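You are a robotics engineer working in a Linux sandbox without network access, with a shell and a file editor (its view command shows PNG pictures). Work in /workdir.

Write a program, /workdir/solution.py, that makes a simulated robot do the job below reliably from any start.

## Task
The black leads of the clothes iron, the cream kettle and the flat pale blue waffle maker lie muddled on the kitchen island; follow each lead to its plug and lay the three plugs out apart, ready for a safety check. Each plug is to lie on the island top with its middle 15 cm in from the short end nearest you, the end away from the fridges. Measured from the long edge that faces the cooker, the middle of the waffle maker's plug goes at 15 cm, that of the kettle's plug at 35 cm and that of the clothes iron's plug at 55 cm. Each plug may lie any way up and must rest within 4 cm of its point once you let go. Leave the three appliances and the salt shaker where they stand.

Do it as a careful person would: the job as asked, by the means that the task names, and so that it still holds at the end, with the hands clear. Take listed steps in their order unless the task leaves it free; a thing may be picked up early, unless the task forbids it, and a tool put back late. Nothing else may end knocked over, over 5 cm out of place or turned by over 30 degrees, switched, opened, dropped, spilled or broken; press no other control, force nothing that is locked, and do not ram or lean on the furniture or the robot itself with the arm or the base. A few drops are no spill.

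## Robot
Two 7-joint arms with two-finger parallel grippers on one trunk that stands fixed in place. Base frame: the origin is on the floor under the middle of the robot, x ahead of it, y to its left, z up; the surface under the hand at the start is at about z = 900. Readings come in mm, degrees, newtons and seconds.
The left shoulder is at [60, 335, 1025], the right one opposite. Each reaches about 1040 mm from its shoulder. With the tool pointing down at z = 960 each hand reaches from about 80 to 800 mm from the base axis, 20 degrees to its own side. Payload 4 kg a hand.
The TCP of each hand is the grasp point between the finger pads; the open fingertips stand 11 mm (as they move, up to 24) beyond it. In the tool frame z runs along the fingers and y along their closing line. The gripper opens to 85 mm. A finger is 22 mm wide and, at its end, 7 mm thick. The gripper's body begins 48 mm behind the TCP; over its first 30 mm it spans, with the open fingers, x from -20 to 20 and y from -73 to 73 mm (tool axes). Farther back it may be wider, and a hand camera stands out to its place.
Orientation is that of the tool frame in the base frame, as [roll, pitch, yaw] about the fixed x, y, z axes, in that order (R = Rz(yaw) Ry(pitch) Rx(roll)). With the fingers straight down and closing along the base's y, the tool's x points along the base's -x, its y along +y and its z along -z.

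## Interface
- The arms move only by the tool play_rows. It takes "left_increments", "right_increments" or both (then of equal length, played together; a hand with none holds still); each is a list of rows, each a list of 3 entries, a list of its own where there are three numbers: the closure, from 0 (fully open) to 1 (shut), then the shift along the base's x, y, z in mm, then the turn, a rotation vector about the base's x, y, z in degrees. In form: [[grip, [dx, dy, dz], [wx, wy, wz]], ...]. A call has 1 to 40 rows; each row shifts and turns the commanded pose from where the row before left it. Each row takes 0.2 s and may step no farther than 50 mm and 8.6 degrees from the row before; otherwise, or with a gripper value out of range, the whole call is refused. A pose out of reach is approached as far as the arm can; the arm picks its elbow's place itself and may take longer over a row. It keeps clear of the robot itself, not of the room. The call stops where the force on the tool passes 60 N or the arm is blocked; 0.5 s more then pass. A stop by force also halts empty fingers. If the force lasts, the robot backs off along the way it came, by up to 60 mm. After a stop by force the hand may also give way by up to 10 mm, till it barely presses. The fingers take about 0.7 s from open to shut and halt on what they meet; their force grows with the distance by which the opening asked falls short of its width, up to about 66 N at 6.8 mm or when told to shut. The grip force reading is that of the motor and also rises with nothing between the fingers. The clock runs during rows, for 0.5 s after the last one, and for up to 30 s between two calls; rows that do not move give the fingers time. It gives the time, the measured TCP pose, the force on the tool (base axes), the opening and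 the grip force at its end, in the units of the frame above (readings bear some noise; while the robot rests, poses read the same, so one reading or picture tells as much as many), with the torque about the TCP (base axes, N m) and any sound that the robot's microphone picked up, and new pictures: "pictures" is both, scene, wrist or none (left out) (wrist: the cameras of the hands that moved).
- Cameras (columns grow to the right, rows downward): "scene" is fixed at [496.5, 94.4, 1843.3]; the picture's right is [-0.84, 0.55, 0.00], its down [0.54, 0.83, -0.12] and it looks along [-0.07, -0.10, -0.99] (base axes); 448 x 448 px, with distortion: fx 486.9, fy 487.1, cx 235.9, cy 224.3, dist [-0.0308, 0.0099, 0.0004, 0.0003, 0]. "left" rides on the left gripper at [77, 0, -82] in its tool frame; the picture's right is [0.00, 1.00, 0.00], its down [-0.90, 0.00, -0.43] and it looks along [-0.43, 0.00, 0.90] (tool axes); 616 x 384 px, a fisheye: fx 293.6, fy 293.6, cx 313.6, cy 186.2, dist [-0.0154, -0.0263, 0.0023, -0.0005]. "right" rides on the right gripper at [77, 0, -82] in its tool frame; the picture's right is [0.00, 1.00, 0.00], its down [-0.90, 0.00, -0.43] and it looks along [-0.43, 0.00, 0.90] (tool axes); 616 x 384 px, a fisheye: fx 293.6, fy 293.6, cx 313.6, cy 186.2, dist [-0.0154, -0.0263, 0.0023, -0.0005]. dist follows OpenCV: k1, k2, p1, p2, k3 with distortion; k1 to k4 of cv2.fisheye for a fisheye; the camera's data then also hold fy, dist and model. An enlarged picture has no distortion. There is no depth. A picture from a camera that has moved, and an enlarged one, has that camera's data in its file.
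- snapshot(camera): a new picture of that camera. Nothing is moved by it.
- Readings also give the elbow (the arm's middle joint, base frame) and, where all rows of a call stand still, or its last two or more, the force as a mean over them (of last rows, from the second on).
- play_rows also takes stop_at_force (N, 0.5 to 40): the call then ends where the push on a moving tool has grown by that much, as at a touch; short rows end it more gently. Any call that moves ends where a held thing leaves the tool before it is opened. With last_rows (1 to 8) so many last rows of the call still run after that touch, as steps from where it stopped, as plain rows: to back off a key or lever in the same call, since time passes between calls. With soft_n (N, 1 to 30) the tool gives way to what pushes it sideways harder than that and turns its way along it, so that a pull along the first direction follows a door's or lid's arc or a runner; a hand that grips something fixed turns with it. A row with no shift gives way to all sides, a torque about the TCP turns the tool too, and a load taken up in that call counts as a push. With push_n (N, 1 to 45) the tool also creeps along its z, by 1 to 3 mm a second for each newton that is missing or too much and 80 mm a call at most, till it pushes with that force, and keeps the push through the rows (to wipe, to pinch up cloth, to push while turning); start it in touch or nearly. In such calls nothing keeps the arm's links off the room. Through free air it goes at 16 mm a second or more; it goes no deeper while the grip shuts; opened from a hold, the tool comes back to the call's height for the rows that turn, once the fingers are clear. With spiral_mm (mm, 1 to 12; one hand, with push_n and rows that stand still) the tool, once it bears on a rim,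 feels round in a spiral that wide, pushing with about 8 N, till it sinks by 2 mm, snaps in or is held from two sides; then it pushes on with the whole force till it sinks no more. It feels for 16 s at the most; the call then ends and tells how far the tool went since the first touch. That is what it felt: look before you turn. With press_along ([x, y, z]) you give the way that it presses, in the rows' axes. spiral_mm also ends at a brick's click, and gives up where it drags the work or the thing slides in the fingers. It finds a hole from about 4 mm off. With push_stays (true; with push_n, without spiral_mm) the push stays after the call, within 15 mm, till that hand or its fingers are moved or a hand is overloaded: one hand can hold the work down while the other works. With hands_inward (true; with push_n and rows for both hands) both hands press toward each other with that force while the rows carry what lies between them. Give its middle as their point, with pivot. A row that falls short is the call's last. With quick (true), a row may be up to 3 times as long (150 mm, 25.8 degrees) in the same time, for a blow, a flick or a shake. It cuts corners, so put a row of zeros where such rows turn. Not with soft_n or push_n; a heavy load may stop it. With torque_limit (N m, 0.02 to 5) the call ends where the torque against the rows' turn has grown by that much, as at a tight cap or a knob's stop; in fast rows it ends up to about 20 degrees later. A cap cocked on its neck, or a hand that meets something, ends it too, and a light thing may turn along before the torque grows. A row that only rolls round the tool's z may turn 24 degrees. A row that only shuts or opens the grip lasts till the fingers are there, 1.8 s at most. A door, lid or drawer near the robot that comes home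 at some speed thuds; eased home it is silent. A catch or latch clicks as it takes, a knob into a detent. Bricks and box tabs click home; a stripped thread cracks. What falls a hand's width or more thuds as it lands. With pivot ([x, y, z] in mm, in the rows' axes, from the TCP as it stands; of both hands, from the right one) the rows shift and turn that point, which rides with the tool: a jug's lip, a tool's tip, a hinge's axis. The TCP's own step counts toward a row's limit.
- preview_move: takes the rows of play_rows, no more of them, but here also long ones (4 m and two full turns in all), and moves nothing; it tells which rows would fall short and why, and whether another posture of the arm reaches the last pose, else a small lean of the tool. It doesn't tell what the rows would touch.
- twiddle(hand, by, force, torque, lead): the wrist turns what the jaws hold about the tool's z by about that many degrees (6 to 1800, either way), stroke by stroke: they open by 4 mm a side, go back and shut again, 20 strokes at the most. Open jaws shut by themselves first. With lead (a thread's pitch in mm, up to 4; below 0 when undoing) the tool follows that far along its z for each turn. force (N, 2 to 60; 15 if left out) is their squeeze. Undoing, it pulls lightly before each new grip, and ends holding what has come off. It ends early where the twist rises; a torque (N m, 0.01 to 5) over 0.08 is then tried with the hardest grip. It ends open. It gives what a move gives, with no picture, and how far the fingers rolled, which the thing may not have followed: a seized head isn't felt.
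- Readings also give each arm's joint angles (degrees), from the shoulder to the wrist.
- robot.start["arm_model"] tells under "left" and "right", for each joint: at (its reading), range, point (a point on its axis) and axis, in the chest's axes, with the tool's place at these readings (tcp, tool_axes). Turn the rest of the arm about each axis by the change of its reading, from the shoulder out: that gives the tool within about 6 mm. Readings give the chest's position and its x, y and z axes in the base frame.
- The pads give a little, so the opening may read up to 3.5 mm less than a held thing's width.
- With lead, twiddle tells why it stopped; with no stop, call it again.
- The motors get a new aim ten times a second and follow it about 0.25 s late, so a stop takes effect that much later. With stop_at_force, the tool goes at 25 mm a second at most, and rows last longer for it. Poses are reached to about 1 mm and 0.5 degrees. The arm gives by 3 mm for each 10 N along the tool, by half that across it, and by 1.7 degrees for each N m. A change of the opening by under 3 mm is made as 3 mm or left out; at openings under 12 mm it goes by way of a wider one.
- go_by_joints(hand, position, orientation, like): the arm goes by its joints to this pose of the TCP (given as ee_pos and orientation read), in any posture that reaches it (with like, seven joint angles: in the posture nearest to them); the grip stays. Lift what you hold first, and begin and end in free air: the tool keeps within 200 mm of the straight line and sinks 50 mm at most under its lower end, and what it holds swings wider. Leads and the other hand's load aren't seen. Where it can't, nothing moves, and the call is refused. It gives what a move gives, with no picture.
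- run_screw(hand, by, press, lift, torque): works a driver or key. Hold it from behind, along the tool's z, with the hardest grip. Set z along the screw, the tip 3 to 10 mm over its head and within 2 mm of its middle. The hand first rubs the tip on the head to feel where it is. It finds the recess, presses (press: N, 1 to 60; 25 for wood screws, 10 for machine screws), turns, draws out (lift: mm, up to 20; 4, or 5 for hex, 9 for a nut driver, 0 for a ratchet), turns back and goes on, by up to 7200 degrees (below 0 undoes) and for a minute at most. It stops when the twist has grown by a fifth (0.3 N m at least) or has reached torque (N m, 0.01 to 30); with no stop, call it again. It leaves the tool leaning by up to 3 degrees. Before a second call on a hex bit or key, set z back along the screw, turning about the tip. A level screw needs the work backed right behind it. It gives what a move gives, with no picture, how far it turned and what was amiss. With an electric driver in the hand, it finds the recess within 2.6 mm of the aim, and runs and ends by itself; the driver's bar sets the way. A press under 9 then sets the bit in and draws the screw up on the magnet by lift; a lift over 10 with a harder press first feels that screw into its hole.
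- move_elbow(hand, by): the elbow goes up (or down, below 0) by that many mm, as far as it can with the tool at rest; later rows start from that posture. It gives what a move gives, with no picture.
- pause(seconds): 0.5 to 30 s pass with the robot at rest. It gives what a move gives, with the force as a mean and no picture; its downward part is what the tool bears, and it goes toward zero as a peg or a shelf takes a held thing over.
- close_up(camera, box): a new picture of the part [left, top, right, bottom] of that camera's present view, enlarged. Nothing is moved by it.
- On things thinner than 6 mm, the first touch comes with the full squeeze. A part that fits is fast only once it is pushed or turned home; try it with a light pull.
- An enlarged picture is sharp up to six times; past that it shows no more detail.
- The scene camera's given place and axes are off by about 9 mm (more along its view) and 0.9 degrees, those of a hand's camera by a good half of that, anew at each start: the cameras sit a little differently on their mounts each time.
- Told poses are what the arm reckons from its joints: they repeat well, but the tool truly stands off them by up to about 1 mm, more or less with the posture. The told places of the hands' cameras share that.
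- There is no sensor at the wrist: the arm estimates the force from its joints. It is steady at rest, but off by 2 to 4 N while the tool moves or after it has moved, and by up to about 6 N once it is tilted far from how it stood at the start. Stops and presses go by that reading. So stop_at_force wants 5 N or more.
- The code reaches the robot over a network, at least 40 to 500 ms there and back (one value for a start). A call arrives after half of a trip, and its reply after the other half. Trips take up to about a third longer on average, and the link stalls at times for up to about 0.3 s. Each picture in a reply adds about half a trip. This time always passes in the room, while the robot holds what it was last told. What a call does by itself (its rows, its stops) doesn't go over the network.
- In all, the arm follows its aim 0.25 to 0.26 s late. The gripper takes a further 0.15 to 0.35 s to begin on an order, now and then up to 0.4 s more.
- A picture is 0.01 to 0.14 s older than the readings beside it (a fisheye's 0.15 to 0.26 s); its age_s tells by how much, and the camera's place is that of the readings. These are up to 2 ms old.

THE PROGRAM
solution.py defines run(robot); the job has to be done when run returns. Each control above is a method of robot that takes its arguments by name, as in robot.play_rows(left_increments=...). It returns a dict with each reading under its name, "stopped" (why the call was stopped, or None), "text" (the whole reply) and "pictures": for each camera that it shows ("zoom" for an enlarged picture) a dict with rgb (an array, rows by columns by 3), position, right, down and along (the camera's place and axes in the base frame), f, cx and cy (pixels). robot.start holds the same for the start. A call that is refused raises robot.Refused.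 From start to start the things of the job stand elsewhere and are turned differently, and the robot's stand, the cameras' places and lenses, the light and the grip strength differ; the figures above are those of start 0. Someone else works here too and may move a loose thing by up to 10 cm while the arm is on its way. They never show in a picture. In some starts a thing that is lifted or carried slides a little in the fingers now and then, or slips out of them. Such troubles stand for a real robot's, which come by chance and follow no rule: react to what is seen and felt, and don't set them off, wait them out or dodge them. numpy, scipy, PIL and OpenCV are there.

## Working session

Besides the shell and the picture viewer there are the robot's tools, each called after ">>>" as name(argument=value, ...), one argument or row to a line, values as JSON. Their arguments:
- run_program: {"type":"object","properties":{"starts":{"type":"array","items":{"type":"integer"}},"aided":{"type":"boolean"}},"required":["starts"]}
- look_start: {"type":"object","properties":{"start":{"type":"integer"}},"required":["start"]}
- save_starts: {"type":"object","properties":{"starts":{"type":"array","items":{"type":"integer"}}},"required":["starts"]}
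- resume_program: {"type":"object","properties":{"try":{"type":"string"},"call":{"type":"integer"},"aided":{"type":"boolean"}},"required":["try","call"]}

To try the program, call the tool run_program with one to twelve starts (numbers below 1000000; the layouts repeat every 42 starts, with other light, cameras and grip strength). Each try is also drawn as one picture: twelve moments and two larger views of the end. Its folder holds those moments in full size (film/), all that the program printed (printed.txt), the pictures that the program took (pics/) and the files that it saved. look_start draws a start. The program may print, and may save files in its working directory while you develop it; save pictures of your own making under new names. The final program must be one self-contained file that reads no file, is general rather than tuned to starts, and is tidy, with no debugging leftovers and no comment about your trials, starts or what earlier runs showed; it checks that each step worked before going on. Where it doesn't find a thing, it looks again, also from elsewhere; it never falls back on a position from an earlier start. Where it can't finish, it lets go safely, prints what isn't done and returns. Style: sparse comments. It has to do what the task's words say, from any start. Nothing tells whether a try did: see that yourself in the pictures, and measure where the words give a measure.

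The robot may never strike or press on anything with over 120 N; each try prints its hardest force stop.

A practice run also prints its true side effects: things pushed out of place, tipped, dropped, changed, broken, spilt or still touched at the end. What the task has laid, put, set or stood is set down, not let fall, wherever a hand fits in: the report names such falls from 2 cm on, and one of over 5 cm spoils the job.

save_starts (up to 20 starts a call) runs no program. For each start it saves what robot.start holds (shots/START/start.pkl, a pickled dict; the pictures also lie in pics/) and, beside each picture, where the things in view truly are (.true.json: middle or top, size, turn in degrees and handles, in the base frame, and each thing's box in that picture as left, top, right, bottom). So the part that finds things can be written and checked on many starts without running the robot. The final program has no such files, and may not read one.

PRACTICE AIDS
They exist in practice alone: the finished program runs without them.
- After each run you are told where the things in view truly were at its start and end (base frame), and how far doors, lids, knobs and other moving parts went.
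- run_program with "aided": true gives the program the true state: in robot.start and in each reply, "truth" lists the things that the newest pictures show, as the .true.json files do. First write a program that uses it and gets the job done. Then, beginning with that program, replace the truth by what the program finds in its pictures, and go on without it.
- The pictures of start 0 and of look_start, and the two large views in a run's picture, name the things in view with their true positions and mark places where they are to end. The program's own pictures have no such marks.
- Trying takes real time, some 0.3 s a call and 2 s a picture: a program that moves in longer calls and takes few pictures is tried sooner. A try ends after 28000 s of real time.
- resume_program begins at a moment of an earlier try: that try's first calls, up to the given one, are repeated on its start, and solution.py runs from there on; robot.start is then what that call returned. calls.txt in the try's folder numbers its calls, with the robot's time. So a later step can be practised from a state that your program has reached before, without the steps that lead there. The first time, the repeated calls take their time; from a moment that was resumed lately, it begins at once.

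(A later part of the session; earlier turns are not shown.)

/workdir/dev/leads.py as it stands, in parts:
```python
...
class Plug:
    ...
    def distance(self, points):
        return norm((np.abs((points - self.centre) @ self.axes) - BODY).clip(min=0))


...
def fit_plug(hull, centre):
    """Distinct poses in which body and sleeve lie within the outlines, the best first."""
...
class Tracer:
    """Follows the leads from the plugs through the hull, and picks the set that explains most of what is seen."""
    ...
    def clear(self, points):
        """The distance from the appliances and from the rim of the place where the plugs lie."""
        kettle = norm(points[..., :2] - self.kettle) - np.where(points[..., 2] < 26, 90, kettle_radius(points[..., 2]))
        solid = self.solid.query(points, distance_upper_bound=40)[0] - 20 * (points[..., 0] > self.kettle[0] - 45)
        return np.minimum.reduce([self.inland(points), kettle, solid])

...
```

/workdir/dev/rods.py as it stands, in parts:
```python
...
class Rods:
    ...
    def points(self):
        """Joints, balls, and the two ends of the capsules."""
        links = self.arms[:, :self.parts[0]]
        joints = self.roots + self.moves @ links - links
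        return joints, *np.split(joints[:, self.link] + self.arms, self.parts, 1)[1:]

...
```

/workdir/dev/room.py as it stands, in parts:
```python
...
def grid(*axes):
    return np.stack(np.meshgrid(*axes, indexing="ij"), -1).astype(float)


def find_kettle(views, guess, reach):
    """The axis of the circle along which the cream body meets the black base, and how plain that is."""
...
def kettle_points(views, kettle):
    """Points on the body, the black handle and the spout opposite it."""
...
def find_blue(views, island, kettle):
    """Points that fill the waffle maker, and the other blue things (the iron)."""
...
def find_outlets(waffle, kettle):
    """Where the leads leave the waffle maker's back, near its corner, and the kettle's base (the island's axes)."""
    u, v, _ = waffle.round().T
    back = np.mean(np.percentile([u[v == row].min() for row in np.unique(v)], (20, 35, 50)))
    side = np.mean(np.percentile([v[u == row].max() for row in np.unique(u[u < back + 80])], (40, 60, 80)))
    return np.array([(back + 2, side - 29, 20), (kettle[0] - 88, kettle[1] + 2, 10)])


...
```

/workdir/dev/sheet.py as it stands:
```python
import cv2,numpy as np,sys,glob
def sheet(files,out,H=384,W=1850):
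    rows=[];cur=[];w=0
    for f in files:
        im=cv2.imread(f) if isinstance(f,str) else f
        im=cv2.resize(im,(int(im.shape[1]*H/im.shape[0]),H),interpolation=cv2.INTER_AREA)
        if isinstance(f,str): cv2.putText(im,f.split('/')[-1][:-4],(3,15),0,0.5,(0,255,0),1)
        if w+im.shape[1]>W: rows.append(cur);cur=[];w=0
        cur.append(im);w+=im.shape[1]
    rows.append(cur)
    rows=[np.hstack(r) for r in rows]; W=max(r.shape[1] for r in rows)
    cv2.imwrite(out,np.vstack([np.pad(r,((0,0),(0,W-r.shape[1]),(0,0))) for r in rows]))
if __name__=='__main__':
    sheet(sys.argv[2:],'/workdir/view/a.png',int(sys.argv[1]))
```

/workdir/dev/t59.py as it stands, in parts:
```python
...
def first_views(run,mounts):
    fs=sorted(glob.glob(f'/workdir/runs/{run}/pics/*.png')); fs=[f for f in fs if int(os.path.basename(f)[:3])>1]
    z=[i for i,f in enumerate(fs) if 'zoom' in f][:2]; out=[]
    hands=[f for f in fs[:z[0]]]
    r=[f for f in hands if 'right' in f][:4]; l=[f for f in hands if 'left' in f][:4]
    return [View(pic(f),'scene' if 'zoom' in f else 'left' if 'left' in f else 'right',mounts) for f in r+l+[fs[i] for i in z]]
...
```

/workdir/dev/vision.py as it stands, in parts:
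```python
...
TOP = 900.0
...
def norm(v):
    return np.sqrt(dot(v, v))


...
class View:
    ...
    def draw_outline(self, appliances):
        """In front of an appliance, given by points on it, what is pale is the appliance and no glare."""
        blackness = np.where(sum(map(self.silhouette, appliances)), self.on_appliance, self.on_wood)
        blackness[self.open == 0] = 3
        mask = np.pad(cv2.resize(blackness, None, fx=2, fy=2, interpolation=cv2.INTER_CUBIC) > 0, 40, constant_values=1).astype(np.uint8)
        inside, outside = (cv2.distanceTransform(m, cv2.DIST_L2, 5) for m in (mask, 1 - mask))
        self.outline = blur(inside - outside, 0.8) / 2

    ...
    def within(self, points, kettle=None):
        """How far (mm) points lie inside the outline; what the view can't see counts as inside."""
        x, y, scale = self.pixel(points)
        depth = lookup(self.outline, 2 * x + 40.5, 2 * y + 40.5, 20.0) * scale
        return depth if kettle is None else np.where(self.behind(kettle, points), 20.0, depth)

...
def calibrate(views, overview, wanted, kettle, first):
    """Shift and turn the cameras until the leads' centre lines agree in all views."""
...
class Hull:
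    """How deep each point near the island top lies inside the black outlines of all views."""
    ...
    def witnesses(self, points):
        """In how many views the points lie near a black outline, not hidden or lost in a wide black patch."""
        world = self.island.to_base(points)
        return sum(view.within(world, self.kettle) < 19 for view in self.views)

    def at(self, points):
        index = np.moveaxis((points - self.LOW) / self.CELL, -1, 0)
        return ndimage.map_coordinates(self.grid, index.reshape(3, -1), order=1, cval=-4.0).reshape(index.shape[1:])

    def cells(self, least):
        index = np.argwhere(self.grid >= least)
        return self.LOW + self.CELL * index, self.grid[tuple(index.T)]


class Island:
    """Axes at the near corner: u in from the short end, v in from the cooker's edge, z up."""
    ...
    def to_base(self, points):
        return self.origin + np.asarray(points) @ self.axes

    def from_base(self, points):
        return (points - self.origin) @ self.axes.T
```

```bash
cd /workdir/dev; cat leads.py
```

```text
from room import *

WIDTH = 700.0
BODY = np.array([18.0, 20.0, 11.5])
SLEEVE = np.array([0.0, -33.0, 1.0])
BALLS = np.array([(13 * x, 15 * y, 7 * z, 5.0 - 0.6 * (abs(x) + abs(y))) for x in (-1, 0, 1) for y in (-1, 0, 1) for z in (-1, 1)]
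                 + [(0, y, 1, 3.4) for y in (-22, -24, -26, -28, -30)] + [(0, -34, 1, 1.5)])
BESIDE = np.array([(24 * x, y, z) for x in (-1, 1) for y in (-12, 12) for z in (0, 8)] + [(x, 26, 4) for x in (-12, 0, 12)]
                  + [(16 * x, -28, 4) for x in (-1, 1)] + [(14 * x, y, 22) for x in (-1, 1) for y in (-15, 15)])
PINS = grid((-6.3, 6.3), (-1.5, 1.5), (-17, -21, -25, -29)).reshape(-1, 3)
STEP = 5.0
WAFFLE, KETTLE, IRON = range(3)
LENGTHS = (450.0, 323.0)


class Plug:
    """The body's centre and axes: x across, the sleeve along -y, the pins along -z."""

    def __init__(self, centre, axes, misfit):
        self.centre, self.axes, self.misfit = centre, axes, misfit
        self.lead, self.traced = None, False

    def points(self, local):
        return self.centre + local @ self.axes.T

    def curve(self):
        """The lead from its far end to the plug's centre."""
        return np.vstack([self.lead[::2][::-1], self.centre])

    def distance(self, points):
        return norm((np.abs((points - self.centre) @ self.axes) - BODY).clip(min=0))


def pins_side(hull, centre, axes):
    """Signs for the axes that put the pins where something shows, and where they let the plug rest on the top."""
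    pins = centre + np.array([PINS, -PINS]) @ axes.T
    lowest = np.minimum(pins[..., 2].min(1) - 2, centre[2] + 2 - BODY @ abs(axes[2]))
    score = hull.measure(pins, -8).clip(-8, 2).mean(1) - (abs(lowest) - 5).clip(0, 14)
    return (1, 1, 1) if score[0] > score[1] else (-1, 1, -1)


def fit_plug(hull, centre):
    """Distinct poses in which body and sleeve lie within the outlines, the best first."""
    angles = [(roll, pitch, yaw) for roll in (0, -45, 45, 90) for pitch in range(-75, 90, 25) for yaw in range(0, 360, 20)]
    axes = Rotation.from_euler("yxz", angles, degrees=True).as_matrix()
    centres = np.tile(centre, (len(axes), 1))
    for keep, steps in ((200, 3), (60, 6), (60, 12)):
        for _ in range(steps):
            levers = BALLS[:, :3] @ axes.transpose(0, 2, 1)
            depth = hull.at((centres[:, None] + levers)[:, :, None] + np.vstack([np.zeros(3), np.eye(3)]) * 0.7)
            miss = (BALLS[:, 3] + 0.6 - depth[..., 0]).clip(min=0)
            slope = (depth[..., 1:] - depth[..., :1]) / 0.7 * (miss > 0)[..., None]
            rows = np.concatenate([slope, np.radians(np.cross(levers, slope))], -1)
            across = rows.transpose(0, 2, 1)
            step = np.linalg.solve(across @ rows + np.diag([1, 1, 1, 0.1, 0.1, 0.1]), across @ miss[..., None])[..., 0]
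            centres, axes = centres + step[:, :3], turn(step[:, 3:]) @ axes
        misfit = (miss ** 2).sum(1)
        best = np.argsort(misfit)[:keep]
        centres, axes, misfit = centres[best], axes[best], misfit[best]
    axes[axes[:, 2, 2] < 0] *= (-1, 1, -1)
    blur = (hull.at(centres[:, None] + BESIDE @ axes.transpose(0, 2, 1)) / 4 + 0.5).clip(0, 1).mean(1)
    misfit += 300 * blur ** 2 + 30 * (1 - axes[:, 2, 2])
    poses = []
    for i in np.argsort(misfit):
        if misfit[i] < 1.3 * misfit.min() + 25 and all(axes[i, :, 1] @ pose.axes[:, 1] < 0.85 for pose in poses):
            poses.append(Plug(centres[i], axes[i] * pins_side(hull, centres[i], axes[i]), misfit[i]))
    return poses[:4]


def find_plugs(hull, clear):
    points, depth = hull.cells(6.0)
    keep = (clear(points) > 12) & (points[:, 2] > 8) & (points[:, 2] < 70)
    points, depth = points[keep], depth[keep]
    keep = hull.witnesses(points) >= 4
    points, depth = points[keep], depth[keep]
    found = []
    for _ in range(12):
        if not len(points):
            break
        peak = points[depth.argmax()]
        poses = fit_plug(hull, points[(norm(points - peak) < 14) & (depth > depth.max() - 2.5)].mean(0))
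        if poses[0].misfit < 190 and clear(poses[0].centre) > 10 and all(norm(poses[0].centre - other[0].centre) > 8 for other in found):
            found.append(poses)
        keep = (norm(points - peak) > 14) & (poses[0].distance(points) > 4)
        points, depth = points[keep], depth[keep]
    return sorted(found, key=lambda poses: poses[0].misfit)[:5]


def ranks(*columns):
    """For each row, how many equal rows come before it."""
    rows = np.column_stack(columns)
    keys = rows @ np.sqrt([2, 3, 5, 7, 11, 13, 17][:rows.shape[1]])
    order = np.argsort(keys, kind="stable")
    return (np.arange(len(keys)) - np.searchsorted(keys[order], keys[order]))[np.argsort(order)]


class Tracer:
    """Follows the leads from the plugs through the hull, and picks the set that explains most of what is seen."""

    TURNS = np.vstack([np.zeros((1, 3))] + [np.tan(np.radians(a)) * circle(n) for a, n in ((8, 6), (18, 8), (33, 8))])[:, :2]

    def __init__(self, hull, kettle, outlets, solid):
        self.hull, self.kettle, self.outlets, self.solid = hull, kettle, outlets, spatial.cKDTree(solid)
        self.plugs = find_plugs(hull, self.clear)
        self.cores = [poses[0] for poses in self.plugs if poses[0].misfit < self.plugs[0][0].misfit + 55]
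        crest = (hull.grid > 0.3) & (hull.grid > ndimage.maximum_filter(hull.grid, 3) - 0.5)
        points = hull.LOW + hull.CELL * np.argwhere(crest & (ndimage.maximum_filter(hull.grid, 7) < 5.5))
        points = points[(self.clear(points) > 2) & (points[:, 2] > -1) & (hull.witnesses(points) >= 4)]
        for plug in self.cores:
            points = points[plug.distance(points) > 6]
        self.crest = spatial.cKDTree(points)
        marks = np.ones(len(points), bool)
        for i in np.argsort(-hull.at(points)):
            if marks[i]:
                marks[self.crest.query_ball_point(points[i], STEP)] = False
                marks[i] = True
        self.marks = points[marks]
        self.mark_tree, self.nothing = spatial.cKDTree(self.marks), np.zeros(len(self.marks), bool)

    def inland(self, points):
        u, v = points[..., 0], points[..., 1]
        return np.minimum.reduce([u, v, WIDTH - v, max(self.kettle[0], self.outlets[WAFFLE, 0]) + 20 - u])

    def clear(self, points):
        """The distance from the appliances and from the rim of the place where the plugs lie."""
        kettle = norm(points[..., :2] - self.kettle) - np.where(points[..., 2] < 26, 90, kettle_radius(points[..., 2]))
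        solid = self.solid.query(points, distance_upper_bound=40)[0] - 20 * (points[..., 0] > self.kettle[0] - 45)
        return np.minimum.reduce([self.inland(points), kettle, solid])

    def follow(self, paths, heading, cost):
        """Beam search; gives (cost, start, path) for the paths that reach each appliance."""
        start, ends, paths = np.arange(len(paths)), ([], [], []), paths[:, None]
        for count in range(280):
            side = unit(np.cross(heading, (0.01, 0.02, 1)))
            turns = self.TURNS @ np.stack([side, np.cross(heading, side)], 1)
            parent = np.repeat(np.arange(len(paths)), len(self.TURNS))
            heading, bend = unit(heading[:, None] + turns).reshape(-1, 3), np.arctan(norm(turns)).ravel()
            tip = paths[parent, -1] + STEP * heading
            depth = self.hull.at(tip)
            cost = cost[parent] + 9 * bend ** 2 + 20 * bend ** 4 + 0.25 * (2.2 - depth).clip(min=0) ** 2 + 0.1 * (2.5 - tip[:, 2]).clip(min=0) ** 2
            live = np.flatnonzero((depth > -3.5) & (cost < min(cost.min() + 45, 110 + 0.8 * count)))
            parent, heading, tip, cost = parent[live], heading[live], tip[live], cost[live]
            cost += 0.3 * (self.crest.query(tip, distance_upper_bound=3.0)[0] > 3)
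            radius = norm(tip[:, :2] - self.kettle)
            cost += np.minimum(90 - radius, np.maximum(25 - tip[:, 2], kettle_radius(tip[:, 2]) + 2 - radius)).clip(min=0) ** 2 * 0.1
            for plug in self.cores:
                cost += 0.2 * (BODY - np.abs((tip - plug.centre) @ plug.axes)).min(1).clip(min=0) ** 2
            order = np.argsort(cost)
            order = order[ranks(tip[order] // 2.5, np.round(heading[order] * 4), start[parent[order]] % 4) < 1]
            order = order[np.sort(np.argsort(cost[order] + 2 * ranks(tip[order] // 10))[:1300 if count < 110 else 200])]
            if count > 4:
                order = order[norm(paths[parent[order], :-3] - tip[order, None]).min(1) > 5]
            if not len(order):
                break
            tip, heading, cost, start = tip[order], heading[order], cost[order], start[parent[order]]
            paths = np.concatenate([paths[parent[order]], tip[:, None]], 1)
            for i in np.flatnonzero((self.inland(tip) < 0) & (count > 5))[:12]:
                ends[IRON].append((cost[i] + 25 * (radius[order[i]] < 105), start[i], paths[i].copy()))
            for kind, (outlet, length) in enumerate(zip(self.outlets, LENGTHS)):
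                gap, ahead, rest = norm(outlet - tip), dot(outlet - tip, heading), length - STEP * (count + 1)
                direct = 0.03 * (gap ** 2 - ahead ** 2) + 10 * np.log1p(((rest - gap) / 11) ** 2)
                kinked = 15 + 0.3 * rest + 0.02 * (abs(rest - 1.4 * gap) - 0.3 * gap).clip(min=0) ** 2
                for total, near in ((cost + direct, (ahead > 0) & (gap > 15) & (gap < 22)), (cost + kinked, (gap < rest) & (gap < 75) & (30 < rest < 125))):
                    for i in np.flatnonzero(near)[np.argsort(total[near])[:12]]:
                        ends[kind].append((total[i], start[i], np.vstack([paths[i], np.linspace(tip[i], outlet, round(gap[i] / STEP) + 1)[1:]])))
            going = (self.inland(tip) > -12) & (radius[order] > kettle_radius(tip[:, 2]) - 3)
            if not going.any():
                break
            paths, heading, cost, start = paths[going], heading[going], cost[going], start[going]
        return ends

    def distinct(self, ends):
        """The best paths along different routes, each with the marks that it explains."""
        if not ends:
            return []
        nearest = self.mark_tree.query(np.vstack([end[2] for end in ends]), k=4, distance_upper_bound=4.6)[1]
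        covered = np.zeros((len(ends), len(self.marks) + 1), bool)
        covered[np.repeat(np.arange(len(ends)), [len(end[2]) for end in ends])[:, None], nearest] = True
        covered, (cost, start) = covered[:, :-1], np.array([end[:2] for end in ends]).T
        routes = []
        for worth, apart in ((0.3, 5), (1.2, 5), (0.3, 20), (1.2, 20)):
            score = cost - worth * covered.sum(1)
            for _ in range(7):
                best = score.argmin()
                routes.append(best)
                score[(start == start[best]) & ((covered ^ covered[best]).sum(1) <= apart)] = np.inf
        return [(*ends[i], covered[i]) for i in set(routes)]

    def routes(self, poses):
        """For each appliance, the likely routes from this plug; a straight line stands in where none is found."""
        sleeves = np.array([pose.points(SLEEVE) for pose in poses])
        ends = self.follow(sleeves, np.array([-pose.axes[:, 1] for pose in poses]), np.array([0.4 * pose.misfit for pose in poses]))
        return [self.distinct(found) + [(110 + 0.4 * poses[0].misfit, 0, np.array([sleeves[0], outlet]), self.nothing)]
                for found, outlet in zip(ends, [*self.outlets, (0, sleeves[0, 1], 5)])]

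    def solve(self):
        """Every way to name the plugs: (cost, the three plugs, the stretch of lead that only passes through)."""
        options = [self.routes(poses) for poses in self.plugs] + [[[(200.0, 0, None, self.nothing)]] * 3]
        rim = self.marks[self.inland(self.marks) < 12]
        through = [(0.0, 0, np.zeros((0, 3)), self.nothing)]
        if len(rim):
            ends = self.follow(np.repeat(rim, 16, 0), np.tile(circle(16), (len(rim), 1)), np.zeros(16 * len(rim)))
            through += self.distinct([(cost, 0, path) for cost, _, path in ends[IRON]])
        results = []
        for picks in itertools.product(range(len(options)), repeat=3):
            found = [(self.plugs + [None])[i] for i in picks]
            if any(norm(a[0].centre - b[0].centre) < 22 for a, b in itertools.combinations(filter(None, found), 2)):
                continue
            sets = [options[i][kind] for kind, i in enumerate(picks)] + [through]
            covers = [np.array([route[3] for route in routes], np.float32) for routes in sets]
            index = np.ix_(*[range(len(routes)) for routes in sets])
            total = sum((np.array([route[0] for route in routes]) - 1.5 * cover.sum(1))[i] for routes, cover, i in zip(sets, covers, index))
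            for a, b in itertools.combinations(range(4), 2):
                total = total + 2.5 * (covers[a] @ covers[b].T)[index[a], index[b]]
            chosen = [routes[i] for routes, i in zip(sets, np.unravel_index(total.argmin(), total.shape))]
            plugs = [poses and copy.copy(poses[route[1]]) for poses, route in zip(found, chosen)]
            for plug, route, length in zip(plugs, chosen, (*LENGTHS, np.inf)):
                if plug:
                    plug.lead, plug.traced = route[2], abs(STEP * len(route[2]) / length - 1) < 0.25
            results.append((float(total.min()), plugs, chosen[3][2]))
        return sorted(results, key=lambda result: result[0])
```

```bash
cd /workdir/dev; cat job.py
```

```text
from plan import *

# Poses from which the hand cameras look at the leads: u, v, z, then yaw and lean.
LOOKS = {"right": np.array([(279, 53, 272, -66, 28, 4), (287, 95, 194, -38, 20, 11),
                            (54, 254, 198, -27, -14, -22), (-11, 137, 263, -54, -16, -28)], float),
         "left": np.array([(15, 576, 262, 226, -22, -27), (199, 450, 183, 216, -28, -18),
                           (99, 391, 162, 297, -21, -8), (69, 534, 239, 288, -26, -19)], float)}
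SIDESTEPS = np.array([(0, 0, 0), (0, 22, 0), (0, -22, 0), (30, 0, 0), (-30, 0, 0)])
# Letting go, stage by stage: how far the hand draws back, and the opening of the jaws.
RETREAT = ((0, 58), (21, 58), (28, 72), (35, 85), (HOVER + 8, 85))
LEVER = np.array([1, 1, 1, 0.6, 0.6, 0.6])
MOVES = 20


class GiveUp(Exception):
    pass


class Job:
    def __init__(self, robot):
        self.robot, self.arms, self.dice = robot, Arms(robot), np.random.default_rng(0)
        self.mounts = {camera: np.zeros(6) for camera in ("scene", *SIDE)}
        self.calibrated, self.scene, self.wide, self.kettle, self.island = False, None, None, None, None
        self.last_hand, self.watch, self.hopped = "right", None, False
        self.failures, self.slides, self.drags = 0, 0, 0
        self.expected, self.trust, self.shunned = {}, 15, []
        self.rebounds, self.uncoverings, self.past = np.zeros(3), np.zeros(3), np.zeros((3, 2))

    def view(self, camera):
        return View(self.arms.reading["pictures"][camera], camera, self.mounts)

    def zoom(self, us, vs):
        x, y, _ = self.wide.pixel(self.island.to_base(grid(us, vs, [0])))
        box = np.clip([x.min(), y.min(), x.max(), y.max()], 0, np.tile(self.wide.rgb.shape[1::-1], 2) - 1)
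        return View(self.robot.close_up(camera="scene", box=box.astype(int).tolist())["pictures"]["zoom"], "scene", self.mounts)

    def overview(self):
        return self.zoom((-30, 420), (-30, 730))

    def get_bearings(self):
        """Find the island and the kettle roughly, so that the hands can go in for a closer look."""
        arms = self.arms
        views = [View(self.robot.start["pictures"][hand], hand, self.mounts) for hand in SIDE]
        for attempt in range(3):
            arms.play({hand: arms.rows(hand, [PARK[hand] + attempt * np.array([-40, 0, 40, 0, 0, 0])]) + arms.still(hand, 3)
                       for hand in SIDE}, pictures="both")
            self.wide = self.view("scene")
            seen = [self.wide] + views * (attempt > 0)
            edges, self.island = find_island(seen, Island((250, -100), -45), 150, 15)
            self.kettle, rim = find_kettle(seen, self.island.to_base([420, 350, 0])[:2], 240)
            log('bearings %.2f %.0f' % (edges, rim), DBG.frame(self.island), DBG.kettle(self.kettle))  #dbg
            if edges > 0.2 and rim > 6:
                break
            views += [self.view(hand) for hand in SIDE]
        solid = self.island.from_base(kettle_points([self.wide], self.kettle))
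        self.scene = Scene(self.island, solid, None, [None] * 3, np.zeros((0, 3)), np.zeros((0, 3)))

    def route(self, hand, target):
        """Waypoints to the target that keep the hand off the appliances and the leads."""
        start = self.arms.pose(hand)
        hub = self.island.to_base([90, 330 + 110 * SIDE[hand], 170])
        first, last = np.r_[hub, start[3:]], np.r_[hub, target[3:]]
        rise, above = start + UP * max(TOP + 150 - start[2], 0), target + UP * max(TOP + 150 - target[2], 0)

        def cost(way):
            swept = between([start, *way], 12)
            return 100 * self.scene.crowding(swept).max() + 40 * strain(hand, swept).max() + 0.5 * len(way)

        return min(([rise, *via, above, target] for via in ([], [first], [last], [first, last])), key=cost)

    def travel(self, targets, pictures=None):
        arms = self.arms
        for together in (True, False):
            rows = {hand: arms.rows(hand, self.route(hand, pose)) + arms.still(hand, 3 if pictures else 0) for hand, pose in targets.items()}
            if not arms.play(rows, pictures):
                break
        for hand, pose in targets.items():  #dbg
            if not arms.arrived(hand, pose):  #dbg
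                log('   OFF', hand, pose.round(), (arms.pose(hand) - pose).round(), np.round(arms.reading[hand + '_joint angles']))  #dbg
        return all(arms.arrived(hand, pose) for hand, pose in targets.items())

    def look_pose(self, hand, look, spread):
        """The usual pose, or one near it; further from it where that is crowded or earlier looks fell short."""
        offsets = self.dice.normal(size=(40, 6)) * (14, 14, 8, 7, 2, 2) * np.linspace(spread, spread + 2.5, 40)[:, None]
        offsets[:, 2] = abs(offsets[:, 2])
        poses = np.r_[self.island.to_base(look[:3]), look[3:]] + offsets
        return poses[(100 * self.scene.crowding(poses) + 40 * strain(hand, poses) + np.linspace(0, 4, 40)).argmin()]

    def photograph(self, spread):
        views, leaving = [], {}
        for hand in sorted(SIDE, key=lambda hand: hand != self.last_hand):
            self.arms.closure[hand] = 0.0
            for look in LOOKS[hand][::-1 if hand == self.last_hand else 1]:
                self.travel({hand: self.look_pose(hand, look, spread), **leaving}, "wrist")
                if hand in self.arms.reading.get("pictures", ()):
                    views.append(self.view(hand))
                leaving = {}
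            leaving = {hand: PARK[hand]}
        self.travel(leaving)
        for hand in SIDE:
            self.arms.unwind(hand)
        return views + [self.overview(), self.zoom((110, 380), (130, 520))]

    def among_leads(self, points):
        u, v, _ = np.moveaxis(self.island.from_base(points), -1, 0)
        return (u > 25) & (u < 380) & (v > 30) & (v < WIDTH - 30) & (norm(points[..., :2] - self.kettle) > 115)

    def interpret(self, views):
        """The scene that the views show, or None where they don't agree."""
        if not self.calibrated:
            for error in self.mounts.values():
                error[:] = 0
            for view in views:
                view.place()
        fit = calibrate(views, views[-2], self.among_leads, self.kettle, not self.calibrated)
        log('  fit', fit and round(fit, 2))  #dbg
        if fit is None or fit < 1.0:
            self.calibrated = False
            return None
        if not self.calibrated:
            self.wide.place()
            edges, found = find_island(views[:-1] + [self.wide], self.island, 70, 3)
            shift, self.island = norm(found.origin - self.island.origin), Island(found.to_base([3, 3, 0])[:2], found.heading)
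            log('  island %.2f' % edges, DBG.frame(self.island))  #dbg
            self.calibrated = edges > 0.15 and shift < 45
            if not self.calibrated:
                return None
        island = self.island
        kettle, rim = find_kettle(views, self.kettle, 110)
        blue = find_blue(views[:-1], island, kettle)
        if rim < 25 or blue is None:
            return None
        self.kettle = kettle
        cream = kettle_points(views[:-1], kettle)
        for view in views:
            view.draw_outline([blue[0], cream[norm(cream[:, :2] - kettle) < 85]])
        solid = island.from_base(np.vstack([*blue, cream]))
        axis = island.from_base(np.r_[kettle, TOP])[:2]
        tracer = Tracer(Hull(views[::-1], island, kettle), axis, find_outlets(island.from_base(blue[0]), axis), solid)

        def cost(result):
            return result[0] + self.trust * sum(min(norm(plug.centre[:2] - self.expected[kind]) / 120, 1) if plug else 1
                                                for kind, plug in enumerate(result[1]) if kind in self.expected)

        if not tracer.plugs:
            return None
        results = sorted(tracer.solve(), key=cost)
        least, plugs, through = results[0]
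        leads = np.vstack([plug.lead for plug in plugs if plug] + [through])
        strays = tracer.marks[spatial.cKDTree(leads).query(tracer.marks)[0] > 7]
        scene = Scene(island, solid, axis, plugs, leads, strays, cost(results[1]) - cost(results[0]))
        if all(plugs):
            self.trust = np.clip((min(result[0] for result in results[1:]) - least) / 2, self.trust, 60)
        DBG.survey(self, views, scene, tracer)  #dbg
        return scene

    def survey(self):
        """Look until all three plugs are found and it is plain whose they are."""
        best = None
        for attempt in range(4):
            scene = self.interpret(self.photograph(min(self.failures + attempt, 2)))
            if scene and (best is None or scene.certainty() > best.certainty() - 0.1):
                best = self.scene = scene
            if best and best.certainty() >= (3.99, 3, 2, 1)[attempt]:
                self.expected.update({kind: plug.centre[:2] for kind, plug in enumerate(best.plugs) if plug})
                return
        raise GiveUp("the plugs can't be made out")

    def in_place(self, view, plug):
        """Whether a fresh view still shows the plug where the survey found it."""
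        depth = view.within(self.island.to_base(plug.points(BALLS[:, :3])), self.kettle)
        log('   in place', np.sort(depth)[:4].round(1))  #dbg
        return np.sort(depth)[1] > -2

    def grips(self, kind):
        """The ways to take a plug; those like a grip that failed come later."""
        grips = self.scene.plug_grips(kind)
        for failed in self.shunned if grips else ():
            gaps = norm(np.array([grip.pose for grip in grips])[:, :3] - failed.pose[:3]) / 25
            grips = [grip._replace(cost=grip.cost + (gap < 1) * (10 + 25 * (grip.width == failed.width) * max(1 - gap, 0.3)))
                     for grip, gap in zip(grips, gaps)]
        return sorted(grips, key=lambda grip: grip.cost)

    def choose(self, pending):
        """The plug that is next, its aim, and the carry that takes it there or lays a lead off it (None if there is none)."""
        scene = self.scene
        grips = {kind: self.grips(kind) for kind, plug in enumerate(scene.plugs) if plug}
        effort = {kind: own[0].cost if own else 1e4 for kind, own in grips.items()}
        detour = scene.untwisting(1 if self.hopped else 2) if self.drags > 1 else None
        self.hopped = bool(detour)
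        kind, way = detour or scene.next_move({kind: effort[kind] for kind in pending})[1:]
        way = np.vstack([way[:-1], scene.free_spot(kind, way[-1])])
        cords = CORDS * (1 + min(self.rebounds[kind], 4) * np.array([0.35, 0.12]))
        self.past[kind] *= not self.hopped
        options = [scene.handling(kind, way, self.hopped, grips[kind], cords, self.past[kind], self.dice)] if grips[kind] else []
        if scene.plugs[kind].traced and self.uncoverings[kind] < 3 and all(carry.grip.cost > 20 or carry.tug > 10 for carry in options):
            options += filter(None, [scene.uncovering(kind, cords)])
        carry = min(options, key=lambda carry: carry.cost, default=None)
        log('MOVE', 'WKI'[kind], 'LEAD' if carry and carry.load.by_lead else 'PARK' if detour else 'home', 'effort', np.round([effort.get(k, -1) for k in range(3)]), 'way', way.round().ravel(), [round(c.cost) for c in options])  #dbg
        if carry: log('   cost %.0f' % carry.cost, carry.grip.hand, carry.poses[0].round(), 'width', carry.grip.width, 'swing', carry.swing.round(1), 'reb', carry.rebound is not None and carry.rebound.round())  #dbg
        return kind, way[-1], carry

    def take(self, grip):
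        """Goes down from the hover and grips; whether the jaws hold something of the right width."""
        arms, hand = self.arms, grip.hand
        arms.jaws(hand, grip.opening)
        arms.move(hand, [drawn_back(grip.pose, 45)], step=15)
        arms.move(hand, [grip.pose], step=5, stop_at_force=10)
        DBG.show('   down')  #dbg
        if norm(arms.pose(hand)[:3] - grip.pose[:3]) > 6:
            return False
        held = arms.jaws(hand, max(grip.width - 16, 0))
        DBG.show('   grip %.1f' % held)  #dbg
        return (22 if grip.width > 12 else 2.5) < held < grip.widest

    def state(self, hand):
        return self.arms.pose(hand), np.array(self.arms.reading[hand + "_force"])

    def haul(self, hand, way, stretch, trail):
        """Goes stretch by stretch until the lead tugs or an appliance begins to slide; returns why it stopped, or None."""
        arms, way = self.arms, np.vstack([trail[-1][0], way])
        length = norm(np.diff(way * LEVER, axis=0)).sum()
        for poses in np.array_split(resample(way, int(length / 4) + 2, LEVER)[1:], int(length / stretch) + 1):
            stopped = arms.move(hand, poses, step=6, swing=7, stop_at_force=9, pictures="scene")
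            trail.append(self.state(hand))
            if self.watch.slid(arms.reading["pictures"]["scene"]):
                self.slides += 1
                log('   SLIDE', self.watch.shift)  #dbg
                return stopped or "sliding"
            if stopped or norm(trail[-1][1] - trail[0][1]) > 10:
                return stopped or "tugging"
        return None

    def carry(self, kind, hand, poses, tug):
        """Lift, cross over and set down by touch. Where the lead holds it back, the plug is set down short of that place."""
        arms, trail = self.arms, [self.state(hand)]
        stretch = 10 if self.slides else 18 if tug > 3.5 else 35
        stopped = self.haul(hand, poses[1:-2], stretch, trail)
        DBG.show('   peak')  #dbg
        beyond = norm((arms.pose(hand) - poses[-3])[:2]) < norm((poses[-2] - poses[-3])[:2])
        if not stopped or beyond and "left the tool" not in stopped:
            stopped = self.haul(hand, poses[-2:-1], stretch, trail)
        DBG.show('   over')  #dbg
        log('   forces', [round(float(norm(f - trail[0][1]))) for _, f in trail], 'tug %.1f' % tug, stopped and stopped[:20])  #dbg
        log('   watch', [(min(d[0] for d in DETAIL[k::2]), max(d[1] for d in DETAIL[k::2] if d[0] >= 6 or d is DETAIL[k])) for k in (0, 1)]); DETAIL.clear()  #dbg
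        if stopped and "left the tool" in stopped:
            return False
        if stopped:
            self.rebounds[kind] += 1
            back = np.array([pose for pose, _ in trail[::-1]])
            arms.move(hand, back[1:][np.r_[0, np.cumsum(norm(np.diff(back * LEVER, axis=0)))][:-1] < 45], step=10)
        pose, width = arms.pose(hand), arms.reading[hand + "_opening"]
        axes = tool_axes(pose)
        pose[2] = TOP + 3 - axes[2, 2] * finger_tip(width) + 11 * abs(axes[2, 0]) + (width / 2 + 7) * abs(axes[2, 1])
        arms.move(hand, [pose], step=5, stop_at_force=7)
        DBG.show('   set  z%.0f' % arms.pose(hand)[2])  #dbg
        return not stopped

    def release(self, hand):
        """Lets go and draws back. Where a lead has caught on the hand, it goes down again and steps aside first."""
        arms, start = self.arms, self.arms.pose(hand)
        for sidestep in SIDESTEPS:
            out = start + np.r_[(tool_axes(start) @ sidestep)[:2], 0, 0, 0, 0]
            arms.jaws(hand, 85 if sidestep.any() else 58)
            trail = [self.state(hand)]
            for back, opening in RETREAT:
                if opening > arms.reading[hand + "_opening"] + 3:
                    arms.jaws(hand, opening)
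                if self.haul(hand, [drawn_back(out, back)], 7 if self.slides else 11, trail):
                    break
            else:
                DBG.show('   free %s' % [round(float(norm(f - trail[0][1]))) for _, f in trail])  #dbg
                return
            DBG.show('   CAUGHT')  #dbg
            arms.move(hand, [out, start], step=6, stop_at_force=10)
        raise GiveUp("a lead has caught on the %s hand" % hand)

    def attempt(self, kind, carry):
        """One carry from start to end; whether it went as planned."""
        load, grip, hand = carry.load, carry.grip, carry.grip.hand
        DBG.act = dict(kind=kind, hand=hand, poses=carry.poses, width=grip.width, stages=[], swing=carry.swing, load=tuple(load))  #dbg
        DETAIL.clear()  #dbg
        self.watch = Watch(View(self.robot.snapshot(camera="scene")["pictures"]["scene"], "scene", self.mounts), self.scene.appliances())
        self.last_hand = hand
        if not self.travel({hand: drawn_back(grip.pose, HOVER)}, "wrist") or not self.in_place(self.view(hand), self.scene.plugs[kind]):
            log('   FAILED hover')  #dbg
            return False
        taken = self.take(grip)
        carried = taken and self.carry(kind, hand, carry.poses, carry.tug)
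        if taken and not load.by_lead:
            self.expected[kind] = self.island.from_base(self.arms.pose(hand)[:3])[:2]
        self.release(hand)
        if not carried:
            log('   FAILED', 'carry' if taken else 'take')  #dbg
            self.shunned.append(grip)
        return carried

    def shift_one(self, pending):
        """One carry and a new survey; how far the plug sprang back goes into its next carry."""
        kind, aim, carry = self.choose(pending) if pending else (None, None, None)
        carried = carry and self.attempt(kind, carry)
        self.failures = 0 if carried else self.failures + 1
        self.survey()
        self.drags += len(self.astray(40) - pending - {kind, IRON})
        if carry and carry.load.by_lead:
            self.uncoverings[kind] += 1
        elif carried and self.scene.plugs[kind] and not carry.load.hops:
            rebound = self.scene.middle(kind) - aim
            self.rebounds[kind] += norm(rebound) > 24
            past = carry.swing[1:3] - rebound
            self.past[kind] = past * (norm(rebound) > 24) * min(1, 80 / (norm(past) + 1e-9))

    def astray(self, tolerance):
        return {kind for kind in range(3) if self.scene.error(kind) > tolerance}

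    def work(self):
        self.get_bearings()
        self.survey()
        for count in range(MOVES):
            pending = self.astray(np.interp(count, (6, 14), (29, 34)))
            if not pending:
                self.robot.pause(seconds=2)
                view = self.overview()
                if all(self.in_place(view, plug) for plug in self.scene.plugs):
                    return
            self.shift_one({kind for kind in pending if self.scene.plugs[kind]})
        if self.astray(35):
            raise GiveUp("too many tries")


def run(robot):
    robot = DBG.wrap(robot)  #dbg
    job = Job(robot)
    DBG.job = job  #dbg
    try:
        job.work()
        print("The three plugs lie at their points.")
    except (GiveUp, robot.Refused) as reason:
        print("Not done (%s): the plug of the %s." % (reason, " and of the ".join(NAMES[kind] for kind in job.astray(35))))
    finally:  #dbg
        DBG.finish()  #dbg
```

```bash
cd /workdir/dev; export OMP_NUM_THREADS=1 OPENBLAS_NUM_THREADS=1; cat /workdir/runs/027_start79/log.txt | head -30; ls /workdir/runs/027_start79/pics | grep png | head -60; cat > t60.py <<'E'
from t59 import *
run=sys.argv[1]; mounts={c:np.zeros(6) for c in ('scene','left','right')}
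vs=first_views(run,mounts); isl=Island((193,-132),-45); K=np.array([723.,-199])
def among(points):
    u,v,_=np.moveaxis(isl.from_base(points),-1,0); return (u>25)&(u<380)&(v>30)&(v<670)&(norm(points[...,:2]-K)>115)
print(calibrate(vs,vs[-2],among,K,True))
k,rim=find_kettle(vs,K,110); print(k,rim); blue=find_blue(vs[:-1],isl,k); print(blue and len(blue[0]))
cream = kettle_points(vs[:-1], k)
for view in vs: view.draw_outline([blue[0], cream[norm(cream[:, :2] - k) < 85]])
solid = isl.from_base(np.vstack([*blue, cream]))
axis = isl.from_base(np.r_[k, TOP])[:2]
hull=Hull(vs[::-1], isl, k)
tr = Tracer(hull, axis, find_outlets(isl.from_base(blue[0]), axis), solid)
print(axis,tr.outlets,[(p[0].centre.round(),round(p[0].misfit)) for p in tr.plugs], hull.grid.max())
ims=[]
for v in vs:
    im=v.rgb[...,::-1].copy(); m=(v.outline[40:-40:2,40:-40:2]>0); im2=im.copy(); im2[m]=(0,0,255); ims+=[im,im2]
sheet(ims,'/workdir/view/a.png',280,1800)
E
python t60.py 027_start79
```

```text
bearings 0.65 18 [[-7.0, -21.0], [-7.0, -21.0]] [ 723. -199.]
  fit 2.64
  island 0.38 [[1.0, 1.0], [-2.0, 1.0]]
   unwind right [-170.  -26. -108.   75.  -25.   96.  162.] [-17.  14.  19.  77.  -5.  90. 140.]
  fit 2.5
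  fit 2.3
   unwind right [-168.  -28. -104.   75.  -27.   97.  164.] [-14.  14.  22.  78.  -5.  89. 140.]
  fit 2.53
FINAL          w( 290, 243, 21) y 148 t 17 k( 269, 379, 21) y -54 t  4 i( 270, 478, 21) y -48 t 14 [169. 123. 140.] t166 
000_left.png
000_right.png
000_scene.png
001_left.png
001_right.png
001_scene.png
002_right.png
003_right.png
005_right.png
006_right.png
008_left.png
008_right.png
009_left.png
011_left.png
012_left.png
015_zoom.png
016_zoom.png
017_right.png
019_right.png
020_right.png
022_right.png
023_left.png
023_right.png
025_left.png
026_left.png
028_left.png
033_zoom.png
034_zoom.png
035_right.png
037_right.png
038_right.png
040_right.png
041_left.png
041_right.png
043_left.png
044_left.png
046_left.png
049_zoom.png
050_zoom.png
051_right.png
053_right.png
054_right.png
056_right.png
057_left.png
057_right.png
058_left.png
060_left.png
061_left.png
065_zoom.png
066_zoom.png
2.660594505279268
[ 729.25  -193.375] 95.67250907421112
11155
[422.58469011 335.78733272] [[397.         196.          20.        ]
 [334.58469011 337.78733272  10.        ]] [] 20.0
```

View /workdir/view/a.png

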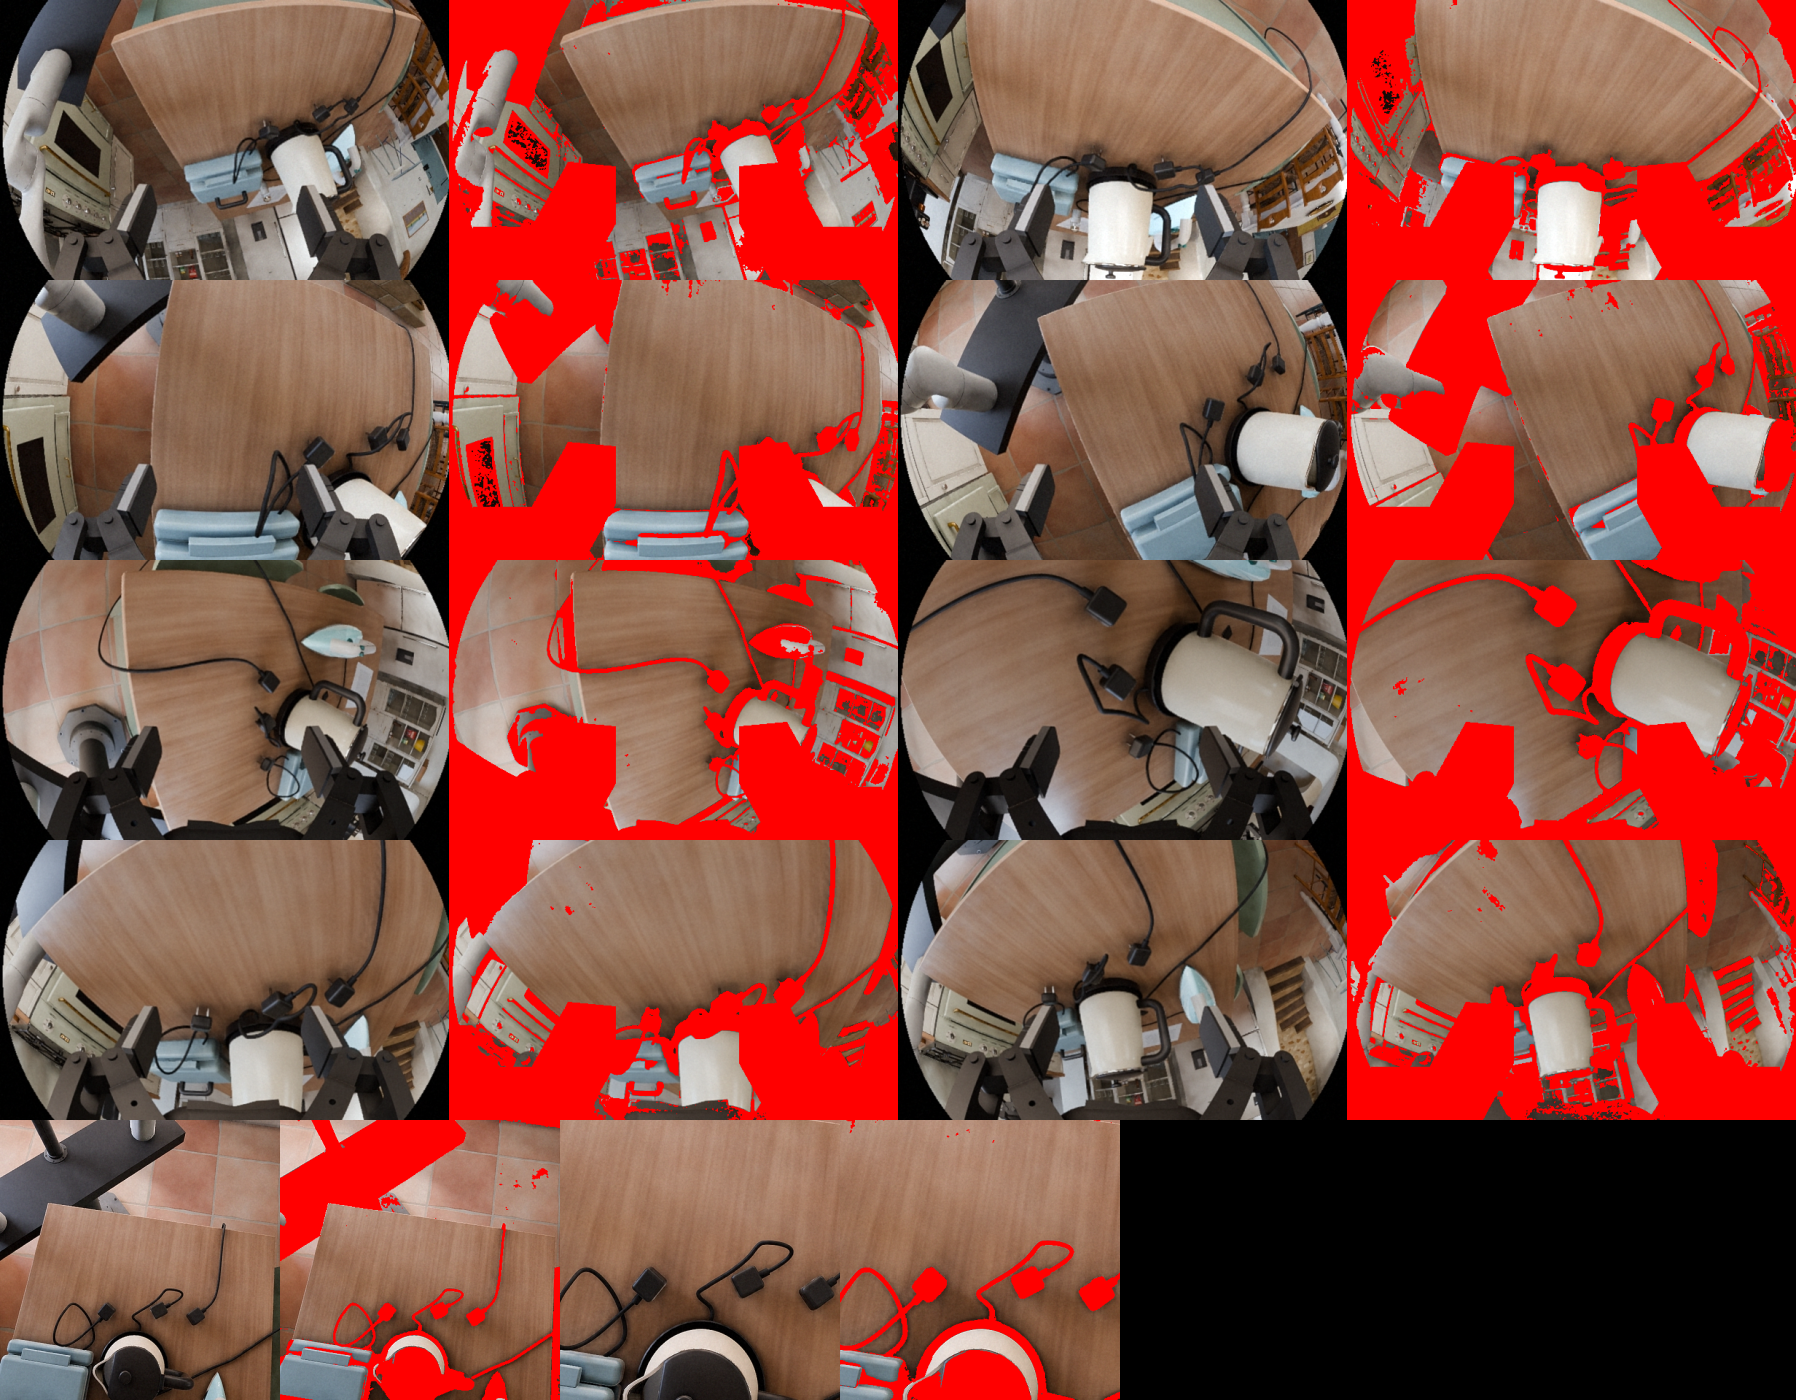

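```bash
cd /workdir/dev; export OMP_NUM_THREADS=1 OPENBLAS_NUM_THREADS=1; cat >> t60.py <<'E'
points, depth = hull.cells(6.0)
keep = (tr.clear(points) > 12) & (points[:, 2] > 8) & (points[:, 2] < 70)
points, depth = points[keep], depth[keep]; print(len(points))
keep = hull.witnesses(points) >= 4
points, depth = points[keep], depth[keep]; print(len(points))
for _ in range(25):
    if not len(points): break
    peak = points[depth.argmax()]
    poses = fit_plug(hull, points[(norm(points - peak) < 14) & (depth > depth.max() - 2.5)].mean(0))
    print(peak,depth.max(),poses[0].centre.round(),round(poses[0].misfit),tr.clear(poses[0].centre))
    keep = (norm(points - peak) > 14) & (poses[0].distance(points) > 4)
    points, depth = points[keep], depth[keep]
for p in [(290,243,21),(269,379,21),(270,478,21)]:
    p=np.array(p,float); print(p,hull.at(p[None]),[round(float(v.within(isl.to_base(p[None]),k)[0]),1) for v in vs], tr.clear(p))
print(mounts)
E
python t60.py 027_start79
```

```text
2.660594505279268
[ 729.25  -193.375] 95.67250907421112
11155
[422.58469011 335.78733272] [[397.         196.          20.        ]
 [334.58469011 337.78733272  10.        ]] [] 20.0
39
39
[318. 232.  12.] 7.5353007 [324. 226.  11.] 772 57.49362034083907
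[290. 243.  21.] [-4.] [13.0, 10.5, 13.9, 15.9, 8.1, 0.4, 8.3, 9.7, -21.3, -20.8] 71.82765265308802
[269. 379.  21.] [-1.8534364] [13.7, 12.4, 13.6, 15.2, 12.4, 15.8, 13.0, 13.4, -2.1, -1.7] 69.54808569501716
[270. 478.  21.] [-4.] [12.8, 23.5, 11.2, 14.0, 12.4, 13.9, 12.9, 13.3, -14.3, -14.8] 118.58219097269759
{'scene': array([ -7.21564383,  18.81057709, -13.37992235,  -0.98984542,
         0.34495646,   0.8527527 ]), 'left': array([-1.48341034,  2.1224659 , -1.18144837, -0.1899385 , -0.04118194,
        0.1439133 ]), 'right': array([ 1.40599627, -4.50067109, -1.27377723, -0.10512914,  0.32413698,
       -0.28661238])}
```

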